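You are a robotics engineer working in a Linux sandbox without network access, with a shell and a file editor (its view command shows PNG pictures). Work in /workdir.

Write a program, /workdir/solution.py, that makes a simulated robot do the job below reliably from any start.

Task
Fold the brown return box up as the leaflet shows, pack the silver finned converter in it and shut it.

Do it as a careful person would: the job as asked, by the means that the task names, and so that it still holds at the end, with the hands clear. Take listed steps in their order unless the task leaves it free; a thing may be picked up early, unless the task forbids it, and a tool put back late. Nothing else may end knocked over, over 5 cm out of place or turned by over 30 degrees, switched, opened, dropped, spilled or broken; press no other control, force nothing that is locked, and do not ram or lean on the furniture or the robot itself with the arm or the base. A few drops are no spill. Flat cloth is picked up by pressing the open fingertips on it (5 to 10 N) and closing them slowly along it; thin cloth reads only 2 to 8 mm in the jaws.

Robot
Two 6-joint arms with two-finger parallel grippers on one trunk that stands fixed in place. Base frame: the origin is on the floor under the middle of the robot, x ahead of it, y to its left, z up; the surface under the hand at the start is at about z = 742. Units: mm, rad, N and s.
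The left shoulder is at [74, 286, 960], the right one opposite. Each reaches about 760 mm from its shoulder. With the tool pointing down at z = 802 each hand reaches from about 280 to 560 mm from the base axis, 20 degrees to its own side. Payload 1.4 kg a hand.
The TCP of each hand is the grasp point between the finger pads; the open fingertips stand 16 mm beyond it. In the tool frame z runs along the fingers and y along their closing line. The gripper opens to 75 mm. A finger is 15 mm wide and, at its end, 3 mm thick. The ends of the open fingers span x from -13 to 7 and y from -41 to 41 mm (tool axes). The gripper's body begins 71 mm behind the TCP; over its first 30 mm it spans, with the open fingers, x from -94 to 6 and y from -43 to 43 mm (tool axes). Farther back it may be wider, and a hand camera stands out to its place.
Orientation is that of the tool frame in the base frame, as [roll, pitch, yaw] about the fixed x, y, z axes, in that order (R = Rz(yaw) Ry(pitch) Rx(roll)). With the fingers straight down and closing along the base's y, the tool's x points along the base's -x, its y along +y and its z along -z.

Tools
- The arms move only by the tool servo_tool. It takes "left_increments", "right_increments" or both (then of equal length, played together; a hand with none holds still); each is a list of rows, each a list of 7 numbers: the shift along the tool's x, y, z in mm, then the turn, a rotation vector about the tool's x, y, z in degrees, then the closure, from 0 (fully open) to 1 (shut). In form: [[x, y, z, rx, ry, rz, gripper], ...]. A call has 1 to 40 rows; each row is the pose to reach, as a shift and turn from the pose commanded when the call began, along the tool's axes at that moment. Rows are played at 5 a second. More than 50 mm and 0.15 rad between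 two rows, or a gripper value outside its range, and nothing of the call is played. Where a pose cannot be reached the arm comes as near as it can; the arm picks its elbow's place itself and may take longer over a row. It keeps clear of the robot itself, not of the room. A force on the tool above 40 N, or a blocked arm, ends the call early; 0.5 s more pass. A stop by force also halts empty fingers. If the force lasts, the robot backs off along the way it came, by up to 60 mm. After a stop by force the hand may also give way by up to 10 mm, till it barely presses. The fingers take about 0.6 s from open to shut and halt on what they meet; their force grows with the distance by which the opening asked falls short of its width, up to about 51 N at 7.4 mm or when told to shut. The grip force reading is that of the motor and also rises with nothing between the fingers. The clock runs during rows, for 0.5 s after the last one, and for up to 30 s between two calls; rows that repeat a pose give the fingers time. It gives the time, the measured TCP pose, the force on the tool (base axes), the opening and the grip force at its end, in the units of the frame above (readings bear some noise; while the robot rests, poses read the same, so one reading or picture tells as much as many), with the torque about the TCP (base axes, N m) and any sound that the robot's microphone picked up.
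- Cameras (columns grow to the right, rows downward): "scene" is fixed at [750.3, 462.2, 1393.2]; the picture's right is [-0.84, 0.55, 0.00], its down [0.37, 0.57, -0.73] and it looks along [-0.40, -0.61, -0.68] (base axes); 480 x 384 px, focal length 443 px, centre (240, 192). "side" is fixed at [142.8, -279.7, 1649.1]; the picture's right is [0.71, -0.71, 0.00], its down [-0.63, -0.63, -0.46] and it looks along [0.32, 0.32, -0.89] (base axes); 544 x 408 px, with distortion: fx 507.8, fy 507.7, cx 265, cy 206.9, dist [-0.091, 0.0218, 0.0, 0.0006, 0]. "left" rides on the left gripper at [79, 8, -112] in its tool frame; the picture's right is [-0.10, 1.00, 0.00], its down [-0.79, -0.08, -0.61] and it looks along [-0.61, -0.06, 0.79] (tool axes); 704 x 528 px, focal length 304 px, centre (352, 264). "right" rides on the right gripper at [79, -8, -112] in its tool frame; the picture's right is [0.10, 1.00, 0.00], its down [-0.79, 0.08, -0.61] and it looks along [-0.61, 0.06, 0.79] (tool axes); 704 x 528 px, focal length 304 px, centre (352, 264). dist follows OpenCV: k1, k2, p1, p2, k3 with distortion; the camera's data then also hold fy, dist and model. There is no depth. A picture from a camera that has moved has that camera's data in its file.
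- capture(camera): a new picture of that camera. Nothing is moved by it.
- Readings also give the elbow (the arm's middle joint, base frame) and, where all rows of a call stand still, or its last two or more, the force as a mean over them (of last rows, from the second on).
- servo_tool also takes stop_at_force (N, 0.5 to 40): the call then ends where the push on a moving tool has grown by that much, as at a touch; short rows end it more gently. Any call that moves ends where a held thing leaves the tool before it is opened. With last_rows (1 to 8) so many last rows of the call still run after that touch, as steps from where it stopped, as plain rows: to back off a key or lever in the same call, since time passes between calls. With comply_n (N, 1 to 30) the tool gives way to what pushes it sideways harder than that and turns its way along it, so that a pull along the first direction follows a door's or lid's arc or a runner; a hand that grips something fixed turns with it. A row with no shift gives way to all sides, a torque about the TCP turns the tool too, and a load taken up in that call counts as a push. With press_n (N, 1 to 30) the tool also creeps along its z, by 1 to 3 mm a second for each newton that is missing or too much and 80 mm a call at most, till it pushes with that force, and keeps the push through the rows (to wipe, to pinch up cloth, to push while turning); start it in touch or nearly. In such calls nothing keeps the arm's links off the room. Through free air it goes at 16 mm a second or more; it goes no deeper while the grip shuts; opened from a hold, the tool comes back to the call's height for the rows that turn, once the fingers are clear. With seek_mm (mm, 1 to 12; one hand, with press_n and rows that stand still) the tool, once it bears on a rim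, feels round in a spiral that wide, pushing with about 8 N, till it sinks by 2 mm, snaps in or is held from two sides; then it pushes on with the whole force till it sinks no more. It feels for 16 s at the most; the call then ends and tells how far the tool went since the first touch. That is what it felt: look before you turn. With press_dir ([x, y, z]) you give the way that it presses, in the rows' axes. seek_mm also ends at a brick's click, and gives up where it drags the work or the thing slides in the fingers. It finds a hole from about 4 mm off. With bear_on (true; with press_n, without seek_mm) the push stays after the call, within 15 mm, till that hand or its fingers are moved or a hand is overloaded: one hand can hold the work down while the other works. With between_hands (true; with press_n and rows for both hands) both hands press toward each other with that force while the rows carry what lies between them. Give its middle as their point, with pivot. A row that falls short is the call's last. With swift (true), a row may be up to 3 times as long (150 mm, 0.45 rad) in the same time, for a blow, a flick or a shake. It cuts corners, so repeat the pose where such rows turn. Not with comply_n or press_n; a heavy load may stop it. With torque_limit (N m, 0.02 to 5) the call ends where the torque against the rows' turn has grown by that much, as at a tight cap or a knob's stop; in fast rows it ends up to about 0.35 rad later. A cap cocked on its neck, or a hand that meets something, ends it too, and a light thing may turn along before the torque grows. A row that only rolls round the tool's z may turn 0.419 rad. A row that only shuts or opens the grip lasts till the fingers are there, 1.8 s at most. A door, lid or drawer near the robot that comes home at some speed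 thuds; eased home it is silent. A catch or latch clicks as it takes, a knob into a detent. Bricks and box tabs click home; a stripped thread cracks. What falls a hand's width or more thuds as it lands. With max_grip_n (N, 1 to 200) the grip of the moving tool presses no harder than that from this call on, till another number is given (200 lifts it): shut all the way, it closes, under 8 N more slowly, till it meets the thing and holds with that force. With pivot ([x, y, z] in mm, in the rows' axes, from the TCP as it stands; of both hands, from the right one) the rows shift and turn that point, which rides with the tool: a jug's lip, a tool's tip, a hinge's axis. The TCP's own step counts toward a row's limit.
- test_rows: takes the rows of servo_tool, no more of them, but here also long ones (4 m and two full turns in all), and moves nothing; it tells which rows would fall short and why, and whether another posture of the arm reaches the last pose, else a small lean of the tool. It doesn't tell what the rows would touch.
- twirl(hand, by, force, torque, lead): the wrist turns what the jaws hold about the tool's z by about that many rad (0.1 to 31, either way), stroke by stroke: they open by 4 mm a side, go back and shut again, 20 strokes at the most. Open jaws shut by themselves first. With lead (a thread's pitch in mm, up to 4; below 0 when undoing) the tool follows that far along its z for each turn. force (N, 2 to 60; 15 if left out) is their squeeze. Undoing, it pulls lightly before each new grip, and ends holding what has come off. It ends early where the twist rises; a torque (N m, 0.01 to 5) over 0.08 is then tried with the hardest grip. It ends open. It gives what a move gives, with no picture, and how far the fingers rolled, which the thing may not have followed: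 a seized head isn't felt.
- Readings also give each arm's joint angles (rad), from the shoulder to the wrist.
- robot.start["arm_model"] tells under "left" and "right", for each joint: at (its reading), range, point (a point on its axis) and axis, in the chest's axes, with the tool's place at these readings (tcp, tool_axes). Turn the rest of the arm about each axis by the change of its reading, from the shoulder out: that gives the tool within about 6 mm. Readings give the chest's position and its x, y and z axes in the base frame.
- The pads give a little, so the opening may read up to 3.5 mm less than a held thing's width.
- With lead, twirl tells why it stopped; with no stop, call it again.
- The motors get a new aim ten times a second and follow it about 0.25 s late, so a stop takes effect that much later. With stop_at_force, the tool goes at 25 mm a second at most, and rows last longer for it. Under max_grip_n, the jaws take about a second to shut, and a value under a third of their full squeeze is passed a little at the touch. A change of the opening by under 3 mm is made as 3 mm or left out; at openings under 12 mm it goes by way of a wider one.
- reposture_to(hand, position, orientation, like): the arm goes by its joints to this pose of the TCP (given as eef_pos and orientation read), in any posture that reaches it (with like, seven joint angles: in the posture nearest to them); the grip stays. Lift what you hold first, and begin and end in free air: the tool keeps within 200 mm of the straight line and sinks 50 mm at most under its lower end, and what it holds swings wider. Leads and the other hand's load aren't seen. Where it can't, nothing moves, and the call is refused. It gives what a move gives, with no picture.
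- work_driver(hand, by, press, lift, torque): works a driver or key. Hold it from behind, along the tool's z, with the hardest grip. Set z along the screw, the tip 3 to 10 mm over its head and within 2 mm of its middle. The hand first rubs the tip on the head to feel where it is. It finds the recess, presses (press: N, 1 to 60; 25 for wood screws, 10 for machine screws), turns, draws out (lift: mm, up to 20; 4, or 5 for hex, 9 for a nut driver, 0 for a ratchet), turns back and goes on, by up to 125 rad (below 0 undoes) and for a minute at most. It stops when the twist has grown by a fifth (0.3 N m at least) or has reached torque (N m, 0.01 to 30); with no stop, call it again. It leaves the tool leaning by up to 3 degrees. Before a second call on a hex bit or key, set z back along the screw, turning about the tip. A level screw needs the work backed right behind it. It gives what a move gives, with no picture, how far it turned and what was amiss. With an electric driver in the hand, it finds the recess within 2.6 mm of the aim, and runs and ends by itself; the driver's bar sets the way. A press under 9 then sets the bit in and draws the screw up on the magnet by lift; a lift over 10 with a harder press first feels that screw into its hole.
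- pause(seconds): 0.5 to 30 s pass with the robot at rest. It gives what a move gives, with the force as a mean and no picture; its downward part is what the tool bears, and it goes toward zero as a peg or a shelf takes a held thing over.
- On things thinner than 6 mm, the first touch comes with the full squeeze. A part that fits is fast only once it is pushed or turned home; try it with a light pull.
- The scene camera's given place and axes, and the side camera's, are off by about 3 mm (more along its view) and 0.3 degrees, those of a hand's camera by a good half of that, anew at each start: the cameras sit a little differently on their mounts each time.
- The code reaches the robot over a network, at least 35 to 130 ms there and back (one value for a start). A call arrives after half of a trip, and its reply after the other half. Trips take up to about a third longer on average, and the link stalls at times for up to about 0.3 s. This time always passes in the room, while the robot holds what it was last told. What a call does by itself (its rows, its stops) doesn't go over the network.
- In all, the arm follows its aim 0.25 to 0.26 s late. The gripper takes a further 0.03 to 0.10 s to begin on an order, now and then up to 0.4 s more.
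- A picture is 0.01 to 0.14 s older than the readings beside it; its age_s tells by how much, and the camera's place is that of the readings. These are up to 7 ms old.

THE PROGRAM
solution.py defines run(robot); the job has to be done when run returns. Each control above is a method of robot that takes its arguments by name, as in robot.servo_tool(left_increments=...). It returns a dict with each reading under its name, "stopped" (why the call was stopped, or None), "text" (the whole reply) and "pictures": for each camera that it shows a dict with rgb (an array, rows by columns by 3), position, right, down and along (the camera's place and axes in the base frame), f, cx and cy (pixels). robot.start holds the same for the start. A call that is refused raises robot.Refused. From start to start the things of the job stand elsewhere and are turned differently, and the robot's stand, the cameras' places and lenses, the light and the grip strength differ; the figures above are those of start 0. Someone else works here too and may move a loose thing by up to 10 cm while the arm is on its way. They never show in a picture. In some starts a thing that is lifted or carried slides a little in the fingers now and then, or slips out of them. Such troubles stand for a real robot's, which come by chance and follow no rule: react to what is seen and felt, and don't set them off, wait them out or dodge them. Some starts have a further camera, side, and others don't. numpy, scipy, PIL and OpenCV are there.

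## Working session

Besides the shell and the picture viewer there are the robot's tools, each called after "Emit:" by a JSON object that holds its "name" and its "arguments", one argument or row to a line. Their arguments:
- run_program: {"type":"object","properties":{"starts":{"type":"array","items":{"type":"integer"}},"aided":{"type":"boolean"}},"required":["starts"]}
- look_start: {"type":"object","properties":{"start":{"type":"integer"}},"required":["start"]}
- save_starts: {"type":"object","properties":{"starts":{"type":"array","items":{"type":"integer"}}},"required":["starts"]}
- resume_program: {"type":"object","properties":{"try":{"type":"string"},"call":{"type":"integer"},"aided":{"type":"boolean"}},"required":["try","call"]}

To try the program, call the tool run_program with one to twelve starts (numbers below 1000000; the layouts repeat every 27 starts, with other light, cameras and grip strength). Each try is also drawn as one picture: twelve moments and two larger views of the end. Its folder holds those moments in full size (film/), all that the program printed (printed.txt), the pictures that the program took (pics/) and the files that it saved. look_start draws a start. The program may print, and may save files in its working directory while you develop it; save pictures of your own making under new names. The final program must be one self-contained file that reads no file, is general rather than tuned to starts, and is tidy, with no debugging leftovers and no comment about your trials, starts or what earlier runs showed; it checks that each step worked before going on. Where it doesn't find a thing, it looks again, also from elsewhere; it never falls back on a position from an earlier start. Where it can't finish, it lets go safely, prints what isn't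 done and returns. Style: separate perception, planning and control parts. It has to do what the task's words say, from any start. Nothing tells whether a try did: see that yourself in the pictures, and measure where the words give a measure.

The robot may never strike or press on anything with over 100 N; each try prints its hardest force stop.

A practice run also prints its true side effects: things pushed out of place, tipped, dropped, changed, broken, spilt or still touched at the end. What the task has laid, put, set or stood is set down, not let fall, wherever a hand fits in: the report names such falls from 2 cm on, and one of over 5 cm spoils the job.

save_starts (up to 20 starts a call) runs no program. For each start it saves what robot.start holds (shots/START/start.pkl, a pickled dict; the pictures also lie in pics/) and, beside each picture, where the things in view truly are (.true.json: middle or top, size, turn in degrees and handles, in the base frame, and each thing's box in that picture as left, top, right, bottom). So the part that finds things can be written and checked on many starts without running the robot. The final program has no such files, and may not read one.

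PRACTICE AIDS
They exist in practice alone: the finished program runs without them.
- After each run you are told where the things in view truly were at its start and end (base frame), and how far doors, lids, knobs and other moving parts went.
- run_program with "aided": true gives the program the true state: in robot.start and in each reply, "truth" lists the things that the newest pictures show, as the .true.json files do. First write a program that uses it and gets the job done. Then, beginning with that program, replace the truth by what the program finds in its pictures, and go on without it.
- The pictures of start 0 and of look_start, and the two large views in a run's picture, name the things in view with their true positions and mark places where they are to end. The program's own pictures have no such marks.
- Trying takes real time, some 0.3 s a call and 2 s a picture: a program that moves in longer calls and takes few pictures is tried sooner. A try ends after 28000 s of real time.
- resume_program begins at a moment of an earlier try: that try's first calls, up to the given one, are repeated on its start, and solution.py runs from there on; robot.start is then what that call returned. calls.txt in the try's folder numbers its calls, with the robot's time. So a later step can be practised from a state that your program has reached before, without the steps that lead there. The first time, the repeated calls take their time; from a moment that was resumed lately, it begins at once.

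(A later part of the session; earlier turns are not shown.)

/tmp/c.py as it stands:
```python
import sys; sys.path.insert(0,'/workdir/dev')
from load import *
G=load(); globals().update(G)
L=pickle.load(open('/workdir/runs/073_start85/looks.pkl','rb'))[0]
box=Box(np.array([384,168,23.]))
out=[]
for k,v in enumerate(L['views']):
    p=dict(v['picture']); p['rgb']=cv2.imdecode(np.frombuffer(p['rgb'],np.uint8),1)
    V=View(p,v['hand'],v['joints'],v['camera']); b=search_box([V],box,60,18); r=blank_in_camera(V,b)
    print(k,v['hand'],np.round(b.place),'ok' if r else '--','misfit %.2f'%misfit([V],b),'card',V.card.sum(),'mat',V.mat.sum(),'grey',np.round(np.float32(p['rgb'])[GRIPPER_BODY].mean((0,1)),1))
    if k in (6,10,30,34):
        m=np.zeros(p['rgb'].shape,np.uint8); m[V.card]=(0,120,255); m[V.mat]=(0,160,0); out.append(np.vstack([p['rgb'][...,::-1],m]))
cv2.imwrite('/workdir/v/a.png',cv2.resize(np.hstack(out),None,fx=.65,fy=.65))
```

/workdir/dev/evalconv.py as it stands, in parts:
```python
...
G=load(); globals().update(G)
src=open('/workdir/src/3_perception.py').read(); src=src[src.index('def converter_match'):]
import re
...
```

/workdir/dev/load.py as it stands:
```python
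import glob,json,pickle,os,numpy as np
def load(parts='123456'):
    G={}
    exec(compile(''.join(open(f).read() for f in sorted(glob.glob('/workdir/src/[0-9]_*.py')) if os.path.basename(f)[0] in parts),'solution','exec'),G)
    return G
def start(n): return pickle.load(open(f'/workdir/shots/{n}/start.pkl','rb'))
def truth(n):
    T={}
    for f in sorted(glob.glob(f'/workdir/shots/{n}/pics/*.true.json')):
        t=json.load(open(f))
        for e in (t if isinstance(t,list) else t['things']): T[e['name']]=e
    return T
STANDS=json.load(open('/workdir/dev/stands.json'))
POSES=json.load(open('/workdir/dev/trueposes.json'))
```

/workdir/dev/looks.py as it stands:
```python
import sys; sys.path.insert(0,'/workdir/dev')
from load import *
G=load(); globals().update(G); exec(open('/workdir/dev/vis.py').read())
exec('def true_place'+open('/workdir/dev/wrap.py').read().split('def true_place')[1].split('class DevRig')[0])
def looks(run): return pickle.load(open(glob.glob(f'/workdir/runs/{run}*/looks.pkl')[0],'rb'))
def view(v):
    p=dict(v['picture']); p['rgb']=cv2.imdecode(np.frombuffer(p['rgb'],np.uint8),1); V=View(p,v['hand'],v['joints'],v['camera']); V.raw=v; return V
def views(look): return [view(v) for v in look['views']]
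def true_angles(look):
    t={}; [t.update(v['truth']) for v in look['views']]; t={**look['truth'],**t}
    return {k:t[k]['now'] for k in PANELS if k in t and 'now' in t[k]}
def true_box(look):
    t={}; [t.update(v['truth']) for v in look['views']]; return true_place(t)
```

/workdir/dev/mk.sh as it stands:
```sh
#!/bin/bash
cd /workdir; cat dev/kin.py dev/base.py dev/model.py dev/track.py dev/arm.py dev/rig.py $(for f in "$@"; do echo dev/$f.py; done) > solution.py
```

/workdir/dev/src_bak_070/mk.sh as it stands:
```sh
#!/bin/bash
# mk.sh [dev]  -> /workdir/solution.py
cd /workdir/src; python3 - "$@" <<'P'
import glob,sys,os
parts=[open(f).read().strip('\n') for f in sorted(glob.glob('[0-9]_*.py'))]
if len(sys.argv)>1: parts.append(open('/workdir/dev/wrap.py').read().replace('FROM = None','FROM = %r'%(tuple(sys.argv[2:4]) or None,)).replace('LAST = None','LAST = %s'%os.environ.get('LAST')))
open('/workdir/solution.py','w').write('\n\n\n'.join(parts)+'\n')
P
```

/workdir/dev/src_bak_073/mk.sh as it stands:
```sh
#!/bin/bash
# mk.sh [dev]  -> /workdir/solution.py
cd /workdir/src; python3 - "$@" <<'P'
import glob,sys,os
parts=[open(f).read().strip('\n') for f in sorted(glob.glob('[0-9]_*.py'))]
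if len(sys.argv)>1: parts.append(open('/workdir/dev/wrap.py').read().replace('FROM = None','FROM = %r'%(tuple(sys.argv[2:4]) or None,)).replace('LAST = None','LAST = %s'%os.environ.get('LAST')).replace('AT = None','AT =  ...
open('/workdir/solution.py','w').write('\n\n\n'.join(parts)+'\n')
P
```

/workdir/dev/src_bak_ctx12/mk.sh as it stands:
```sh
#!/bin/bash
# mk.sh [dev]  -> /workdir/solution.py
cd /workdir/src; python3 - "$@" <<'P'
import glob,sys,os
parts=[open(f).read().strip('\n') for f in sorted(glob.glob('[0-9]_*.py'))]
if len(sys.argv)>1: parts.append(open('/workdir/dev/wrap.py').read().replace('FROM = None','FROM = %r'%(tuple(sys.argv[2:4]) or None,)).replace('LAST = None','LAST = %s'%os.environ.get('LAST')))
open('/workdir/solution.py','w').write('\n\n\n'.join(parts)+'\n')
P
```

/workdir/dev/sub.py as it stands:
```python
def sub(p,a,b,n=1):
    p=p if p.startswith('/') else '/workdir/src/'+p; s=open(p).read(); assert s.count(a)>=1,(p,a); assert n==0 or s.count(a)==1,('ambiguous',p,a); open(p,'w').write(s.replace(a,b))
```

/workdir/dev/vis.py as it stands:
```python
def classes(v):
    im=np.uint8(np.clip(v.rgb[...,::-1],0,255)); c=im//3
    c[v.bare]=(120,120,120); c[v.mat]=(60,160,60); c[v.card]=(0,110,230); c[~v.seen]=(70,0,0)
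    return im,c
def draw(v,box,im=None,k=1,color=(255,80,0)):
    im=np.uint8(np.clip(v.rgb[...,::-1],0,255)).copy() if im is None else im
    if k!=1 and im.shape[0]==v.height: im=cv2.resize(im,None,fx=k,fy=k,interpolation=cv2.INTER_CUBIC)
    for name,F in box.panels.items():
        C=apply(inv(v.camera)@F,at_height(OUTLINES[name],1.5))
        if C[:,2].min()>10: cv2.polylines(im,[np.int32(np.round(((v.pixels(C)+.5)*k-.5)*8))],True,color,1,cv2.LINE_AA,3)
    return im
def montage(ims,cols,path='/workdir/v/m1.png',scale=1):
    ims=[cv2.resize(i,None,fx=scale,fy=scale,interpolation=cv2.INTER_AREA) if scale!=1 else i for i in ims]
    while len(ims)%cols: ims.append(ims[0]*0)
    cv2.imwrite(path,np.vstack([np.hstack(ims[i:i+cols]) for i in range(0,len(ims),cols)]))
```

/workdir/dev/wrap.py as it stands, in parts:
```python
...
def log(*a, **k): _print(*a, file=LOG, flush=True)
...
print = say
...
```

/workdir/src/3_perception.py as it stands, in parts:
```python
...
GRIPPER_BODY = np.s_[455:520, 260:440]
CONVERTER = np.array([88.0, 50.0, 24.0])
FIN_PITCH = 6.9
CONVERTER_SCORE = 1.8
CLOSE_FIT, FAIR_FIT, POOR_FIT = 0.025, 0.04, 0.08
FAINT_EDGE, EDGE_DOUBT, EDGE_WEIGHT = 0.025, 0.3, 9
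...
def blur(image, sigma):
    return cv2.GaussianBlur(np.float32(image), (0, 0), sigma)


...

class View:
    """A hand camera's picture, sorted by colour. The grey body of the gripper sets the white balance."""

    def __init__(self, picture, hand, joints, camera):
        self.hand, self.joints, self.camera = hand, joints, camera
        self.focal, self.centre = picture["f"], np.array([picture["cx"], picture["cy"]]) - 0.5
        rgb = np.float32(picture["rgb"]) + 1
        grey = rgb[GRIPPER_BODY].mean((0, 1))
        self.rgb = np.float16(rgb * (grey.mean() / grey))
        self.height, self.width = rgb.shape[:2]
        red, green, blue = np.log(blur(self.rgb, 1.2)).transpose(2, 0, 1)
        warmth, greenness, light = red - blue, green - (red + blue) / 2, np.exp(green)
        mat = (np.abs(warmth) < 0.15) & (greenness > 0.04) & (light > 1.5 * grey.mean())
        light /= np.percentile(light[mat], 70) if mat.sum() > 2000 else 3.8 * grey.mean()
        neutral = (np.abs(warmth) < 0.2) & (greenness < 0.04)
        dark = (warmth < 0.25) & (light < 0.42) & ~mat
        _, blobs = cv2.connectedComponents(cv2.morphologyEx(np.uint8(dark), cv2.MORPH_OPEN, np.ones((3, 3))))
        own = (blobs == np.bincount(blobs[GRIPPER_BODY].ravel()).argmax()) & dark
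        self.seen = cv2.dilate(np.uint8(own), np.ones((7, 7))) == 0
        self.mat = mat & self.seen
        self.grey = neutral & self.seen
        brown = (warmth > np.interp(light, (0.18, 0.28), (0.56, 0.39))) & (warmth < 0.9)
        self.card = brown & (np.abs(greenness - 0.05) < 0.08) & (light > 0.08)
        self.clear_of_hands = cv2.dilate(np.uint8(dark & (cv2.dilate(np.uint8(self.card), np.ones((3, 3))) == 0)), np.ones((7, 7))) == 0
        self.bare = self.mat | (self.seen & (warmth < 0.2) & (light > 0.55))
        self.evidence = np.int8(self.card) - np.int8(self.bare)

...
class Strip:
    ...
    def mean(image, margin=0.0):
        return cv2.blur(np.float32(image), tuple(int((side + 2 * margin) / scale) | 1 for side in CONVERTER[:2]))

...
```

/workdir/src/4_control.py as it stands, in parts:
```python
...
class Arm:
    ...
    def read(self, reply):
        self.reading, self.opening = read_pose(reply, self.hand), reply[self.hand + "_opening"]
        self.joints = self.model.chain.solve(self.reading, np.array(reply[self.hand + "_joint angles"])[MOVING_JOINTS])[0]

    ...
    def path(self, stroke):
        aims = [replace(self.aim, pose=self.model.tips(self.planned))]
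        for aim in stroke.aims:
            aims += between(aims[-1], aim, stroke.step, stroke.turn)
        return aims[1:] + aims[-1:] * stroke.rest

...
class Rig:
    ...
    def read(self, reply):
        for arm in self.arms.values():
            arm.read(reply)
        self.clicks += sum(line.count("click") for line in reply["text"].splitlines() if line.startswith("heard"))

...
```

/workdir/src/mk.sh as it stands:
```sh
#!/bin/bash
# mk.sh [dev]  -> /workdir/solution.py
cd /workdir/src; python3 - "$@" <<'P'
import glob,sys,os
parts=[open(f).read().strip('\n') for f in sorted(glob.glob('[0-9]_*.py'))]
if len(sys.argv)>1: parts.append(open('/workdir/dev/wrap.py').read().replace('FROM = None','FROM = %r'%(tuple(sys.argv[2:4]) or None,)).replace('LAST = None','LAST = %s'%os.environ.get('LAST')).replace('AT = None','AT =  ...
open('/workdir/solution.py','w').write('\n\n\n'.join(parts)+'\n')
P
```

View /workdir/v/a.png

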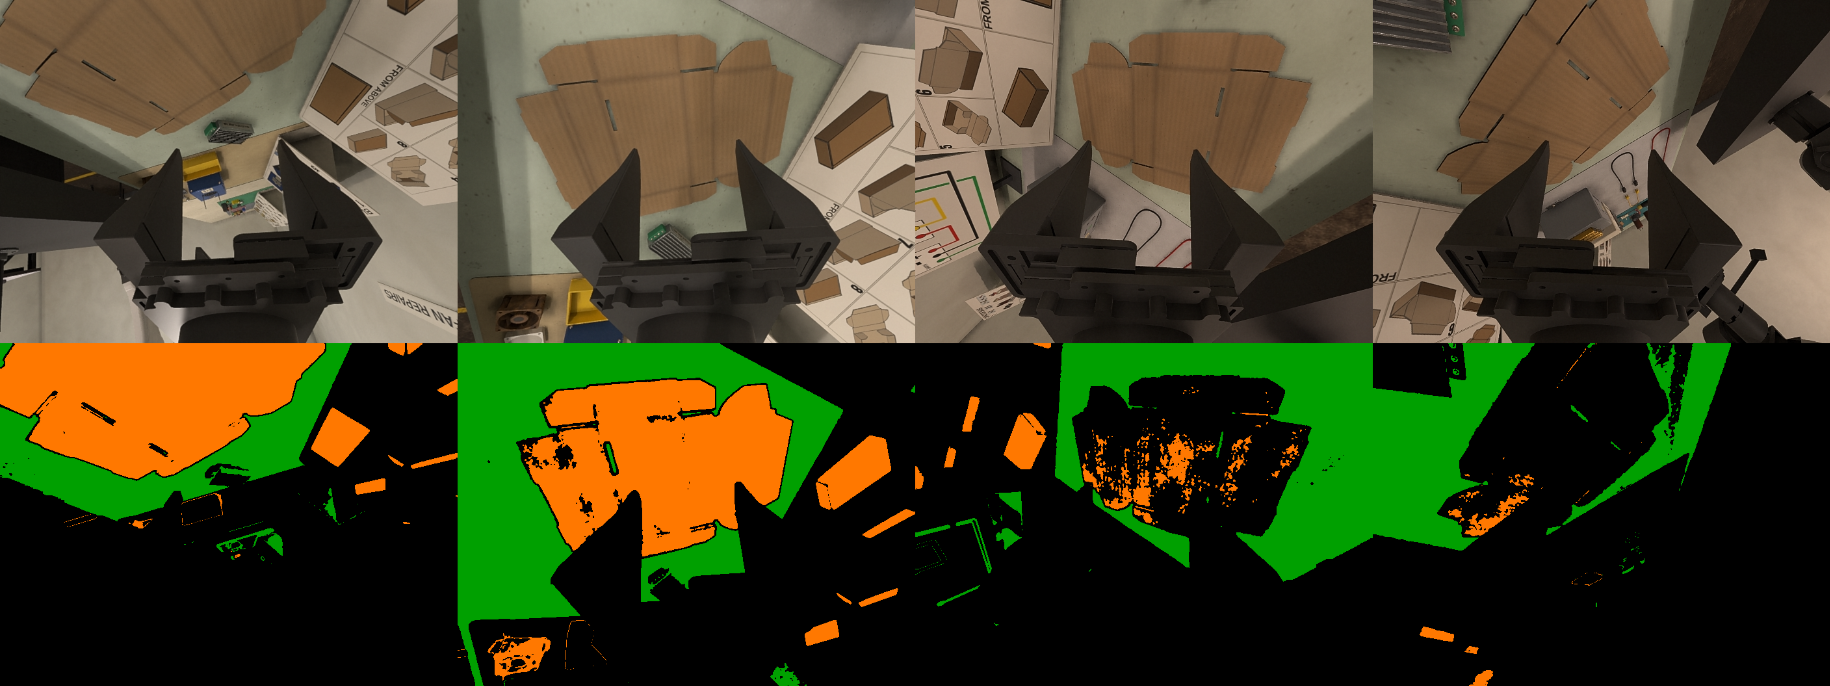

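```bash
cd /workdir; python - <<'E'
import sys; sys.path.insert(0,'dev')
from sub import sub
f='3_perception.py'
sub(f,'''class View:
    """A hand camera's picture, sorted by colour. The grey body of the gripper sets the white balance."""
''','''def tints(rgb):
    """Each pixel's warmth (red against blue), greenness and brightness."""
    red, green, blue = np.log(blur(rgb, 1.2)).transpose(2, 0, 1)
    return red - blue, green - (red + blue) / 2, np.exp(green)


def white_balanced(rgb):
    """Balanced roughly on the grey body of the gripper, then finely on the green mat if enough of that shows."""
    grey = rgb[GRIPPER_BODY].mean((0, 1))
    rgb = rgb * (grey.mean() / grey)
    warmth, greenness, light = tints(rgb)
    mat = (np.abs(warmth + 0.05) < 0.17) & (greenness > 0.04) & (light > 1.5 * grey.mean())
    cast = np.median(warmth[mat]) - MAT_WARMTH if mat.sum() > 5000 else 0.0
    return rgb * np.exp(np.float32([-0.5, 0, 0.5]) * cast), grey.mean()


class View:
    """A hand camera's picture, sorted by colour."""
''')
sub(f,'''        rgb = np.float32(picture["rgb"]) + 1
        grey = rgb[GRIPPER_BODY].mean((0, 1))
        self.rgb = np.float16(rgb * (grey.mean() / grey))
        self.height, self.width = rgb.shape[:2]
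        red, green, blue = np.log(blur(self.rgb, 1.2)).transpose(2, 0, 1)
        warmth, greenness, light = red - blue, green - (red + blue) / 2, np.exp(green)
        mat = (np.abs(warmth) < 0.15) & (greenness > 0.04) & (light > 1.5 * grey.mean())
        light /= np.percentile(light[mat], 70) if mat.sum() > 2000 else 3.8 * grey.mean()
''','''        rgb, grey = white_balanced(np.float32(picture["rgb"]) + 1)
        self.rgb = np.float16(rgb)
        self.height, self.width = rgb.shape[:2]
        warmth, greenness, light = tints(rgb)
        mat = (np.abs(warmth) < 0.15) & (greenness > 0.04) & (light > 1.5 * grey)
        light /= np.percentile(light[mat], 70) if mat.sum() > 2000 else 3.8 * grey
''')
sub(f,'''FIN_PITCH = 6.9
''','''FIN_PITCH = 6.9
MAT_WARMTH = -0.02
''')
E
python /tmp/c.py | awk '{print $1,$2,$(NF-10),$(NF-9),$(NF-8),$(NF-7),$(NF-6)}' | paste - - - 
```

```text
0 left misfit 0.05 card 57792 mat	1 right ok misfit 0.01 card 37792	2 left ok misfit 0.05 card 42650
3 right ok misfit 0.01 card 42212	4 left ok misfit 0.06 card 66591	5 left ok misfit 0.01 card 85784
6 left ok misfit 0.02 card 79712	7 left ok misfit 0.07 card 54337	8 left ok misfit 0.11 card 48463
9 left misfit 0.08 card 72514 mat	10 left ok misfit 0.03 card 92003	11 left ok misfit 0.07 card 93341
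12 left misfit 0.01 card 91277 mat	13 left ok misfit 0.05 card 72546	14 left ok misfit 0.09 card 62705
15 left ok misfit 0.03 card 76583	16 left misfit 0.10 card 66670 mat	17 left ok misfit 0.05 card 58934
18 left ok misfit 0.06 card 55379	19 left ok misfit 0.04 card 64635	20 left ok misfit 0.01 card 57342
21 left ok misfit 0.06 card 54052	22 left misfit 0.06 card 78566 mat	23 left misfit 0.04 card 74036 mat
24 right -- misfit 0.01 card 38072	25 right ok misfit 0.01 card 62500	26 right ok misfit 0.02 card 55532
27 right ok misfit 0.01 card 44342	28 right ok misfit 0.01 card 65719	29 right ok misfit 0.01 card 54222
30 right ok misfit 0.01 card 70223	31 right ok misfit 0.01 card 48458	32 right ok misfit 0.02 card 59508
33 right ok misfit 0.01 card 53423	34 right ok misfit 0.01 card 63042	35 right ok misfit 0.01 card 75351
36 right ok misfit 0.01 card 78980	37 right ok misfit 0.01 card 75706	38 right ok misfit 0.03 card 75440
39 right ok misfit 0.01 card 47343	40 right ok misfit 0.02 card 48485	41 right ok misfit 0.02 card 61132
42 right ok misfit 0.02 card 74235	43 right ok misfit 0.02 card 53358	44 right ok misfit 0.01 card 42383
45 left ok misfit 0.05 card 41783		
```

View /workdir/v/a.png

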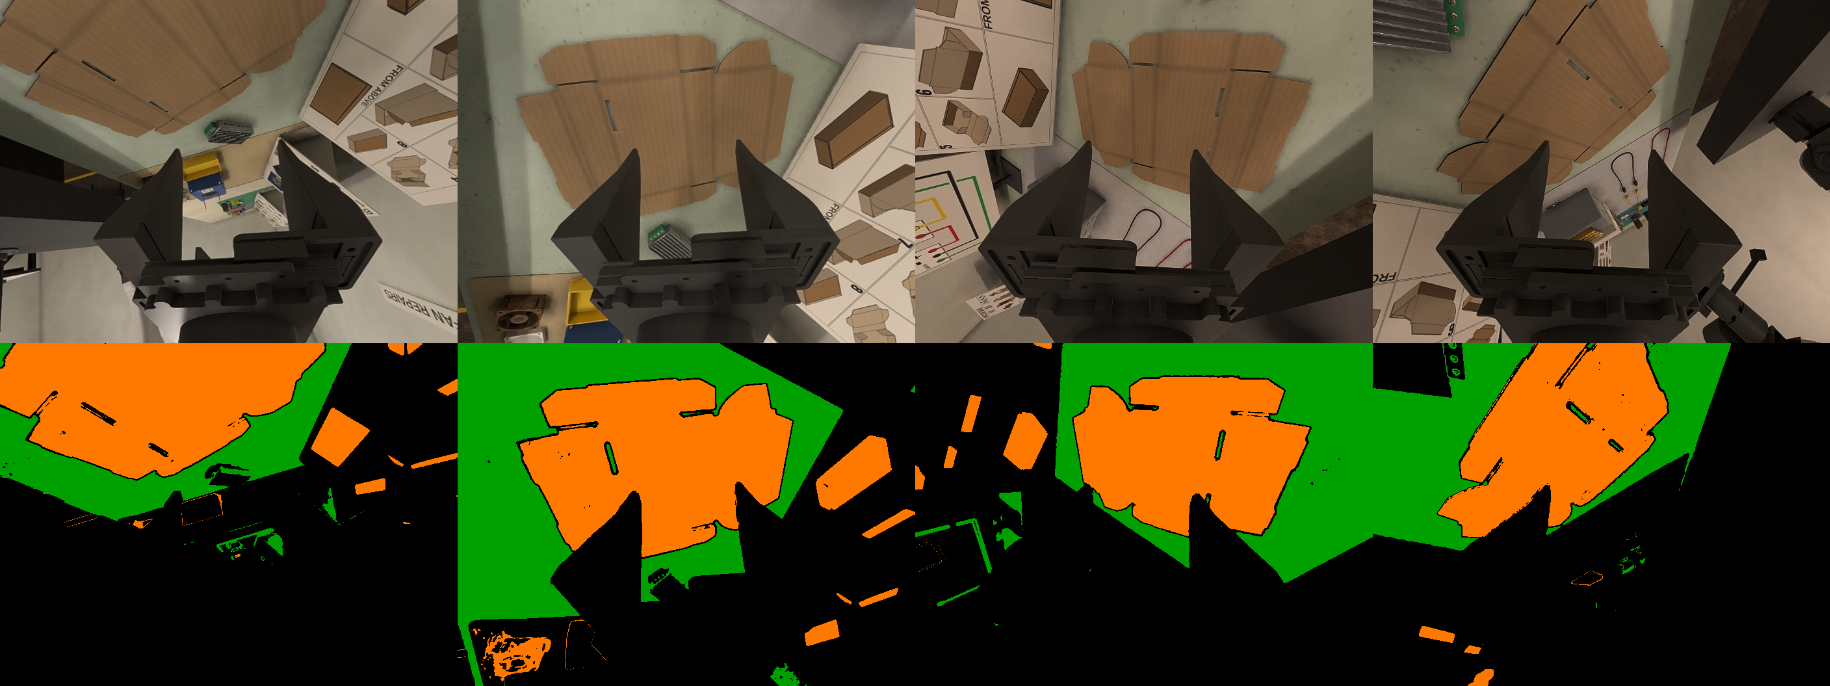

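```bash
cd /workdir; cat > /tmp/cast.py <<'E'
exec(open('/workdir/dev/looks.py').read())
for run in ['070_start62','073_start83','073_start94','070_start66','069_start53']:
    out=[]
    for i,l in enumerate(looks(run)):
        if l['kind']=='calibrate': continue
        for v in l['views']:
            rgb=np.float32(cv2.imdecode(np.frombuffer(v['picture']['rgb'],np.uint8),1))+1
            grey=rgb[GRIPPER_BODY].mean((0,1)); r=rgb*(grey.mean()/grey); w,g,li=tints(r)
            mat=(np.abs(w+.05)<.17)&(g>.04)&(li>1.5*grey.mean())
            out.append((mat.sum(),np.median(w[mat])+.02 if mat.sum() else 0))
    o=np.array(out); print(run,len(o),'mat px',np.percentile(o[:,0],(0,5,50)),'cast',np.round(np.percentile(o[:,1],(0,5,50,95,100)),3))
E
python /tmp/cast.py; (timeout 550 python dev/evalfit.py 070_start62 073_start83 > /tmp/e1.txt &  timeout 550 python dev/evalfit.py 073_start94 070_start66 > /tmp/e2.txt; wait); cat /tmp/e1.txt /tmp/e2.txt
```

```text
070_start62 81 mat px [48001. 51712. 69186.] cast [-0.025 -0.023  0.007  0.022  0.028]
073_start83 82 mat px [46371.  50470.1 61265. ] cast [-0.005 -0.003  0.004  0.036  0.043]
073_start94 93 mat px [43615. 50427. 69355.] cast [-0.005  0.011  0.016  0.039  0.042]
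070_start66 98 mat px [42535.   47576.55 68460.  ] cast [-0.014 -0.004  0.009  0.027  0.034]
069_start53 52 mat px [41331.   50434.35 64032.5 ] cast [-0.016 -0.003  0.     0.007  0.018]
62 17 misfit 0.007 ls 53/70(69)
62 21 misfit 0.011 ls 70/75(86) rs 71/77(82) rbe -59/-66(-69)
62 25 misfit 0.010 rbe -44/-63(-57)
62 29 misfit 0.003 wt 77/84(81) iw 101/95(98)
62 44 misfit 0.020 rw 14/1(0)
62 46 misfit 0.043 bw 45/41(46)
62 47 misfit 0.059 bw 46/40(46)
83 16 misfit 0.008 rs 73/81(80)
83 30 misfit 0.004 wt 74/88(81) iw 102/91(98)
83 45 misfit 0.026 rw 11/1(0)
83 48 misfit 0.056 bw 46/40(46)
time 0.77
ls n32 0.6,2.7 (old 0.9,4.9) | rs n24 0.9,3.0 (old 0.9,1.6) | rfe n6 1.2,1.4 (old 1.3,1.5) | rbe n16 1.1,5.0 (old 1.2,3.4) | lfe n7 0.9,1.8 (old 1.3,1.8) | lbe n30 1.0,2.0 (old 0.9,2.1) | fw n10 0.6,1.2 (old 0.8,1.2) | wt n10 1.8,8.0 (old 1.7,10.4) | iw n4 6.2,9.4 (old 7.7,9.9) | bw n40 1.4,4.1 (old 2.7,4.7) | lid n18 2.3,3.4 (old 2.3,3.2) | rw n4 7.5,12.2 (old 5.8,11.3) | lw n7 1.2,2.7 (old 1.0,2.3) | fl n6 1.1,2.2 (old 1.4,2.5)
94 30 misfit 0.006 wt 77/85(81) iw 98/94(98)
66 64 misfit 0.006 bw 21/14(22) lid -1/8(4) fl 78/73(76)
time 0.75
ls n29 0.6,3.0 (old 0.5,3.0) | rs n24 1.0,2.4 (old 1.0,2.8) | rfe n6 1.2,1.3 (old 1.2,1.3) | rbe n16 1.5,2.9 (old 1.4,2.9) | lfe n7 1.0,1.1 (old 1.0,1.5) | lbe n28 1.0,2.3 (old 0.8,1.9) | fw n10 0.9,1.4 (old 1.1,1.4) | wt n10 2.0,5.1 (old 0.9,7.5) | iw n5 4.4,6.1 (old 5.1,6.3) | bw n43 0.8,3.5 (old 1.3,6.0) | lid n18 1.5,5.5 (old 0.7,5.2) | rw n4 1.2,5.0 (old 0.9,5.0) | lw n7 1.4,1.7 (old 1.2,2.0) | fl n6 1.6,4.1 (old 1.6,2.5)
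```

```bash
cd /workdir; src/mk.sh dev; python -m pyflakes solution.py 2>/dev/null | head
```

```text
(no output)
```

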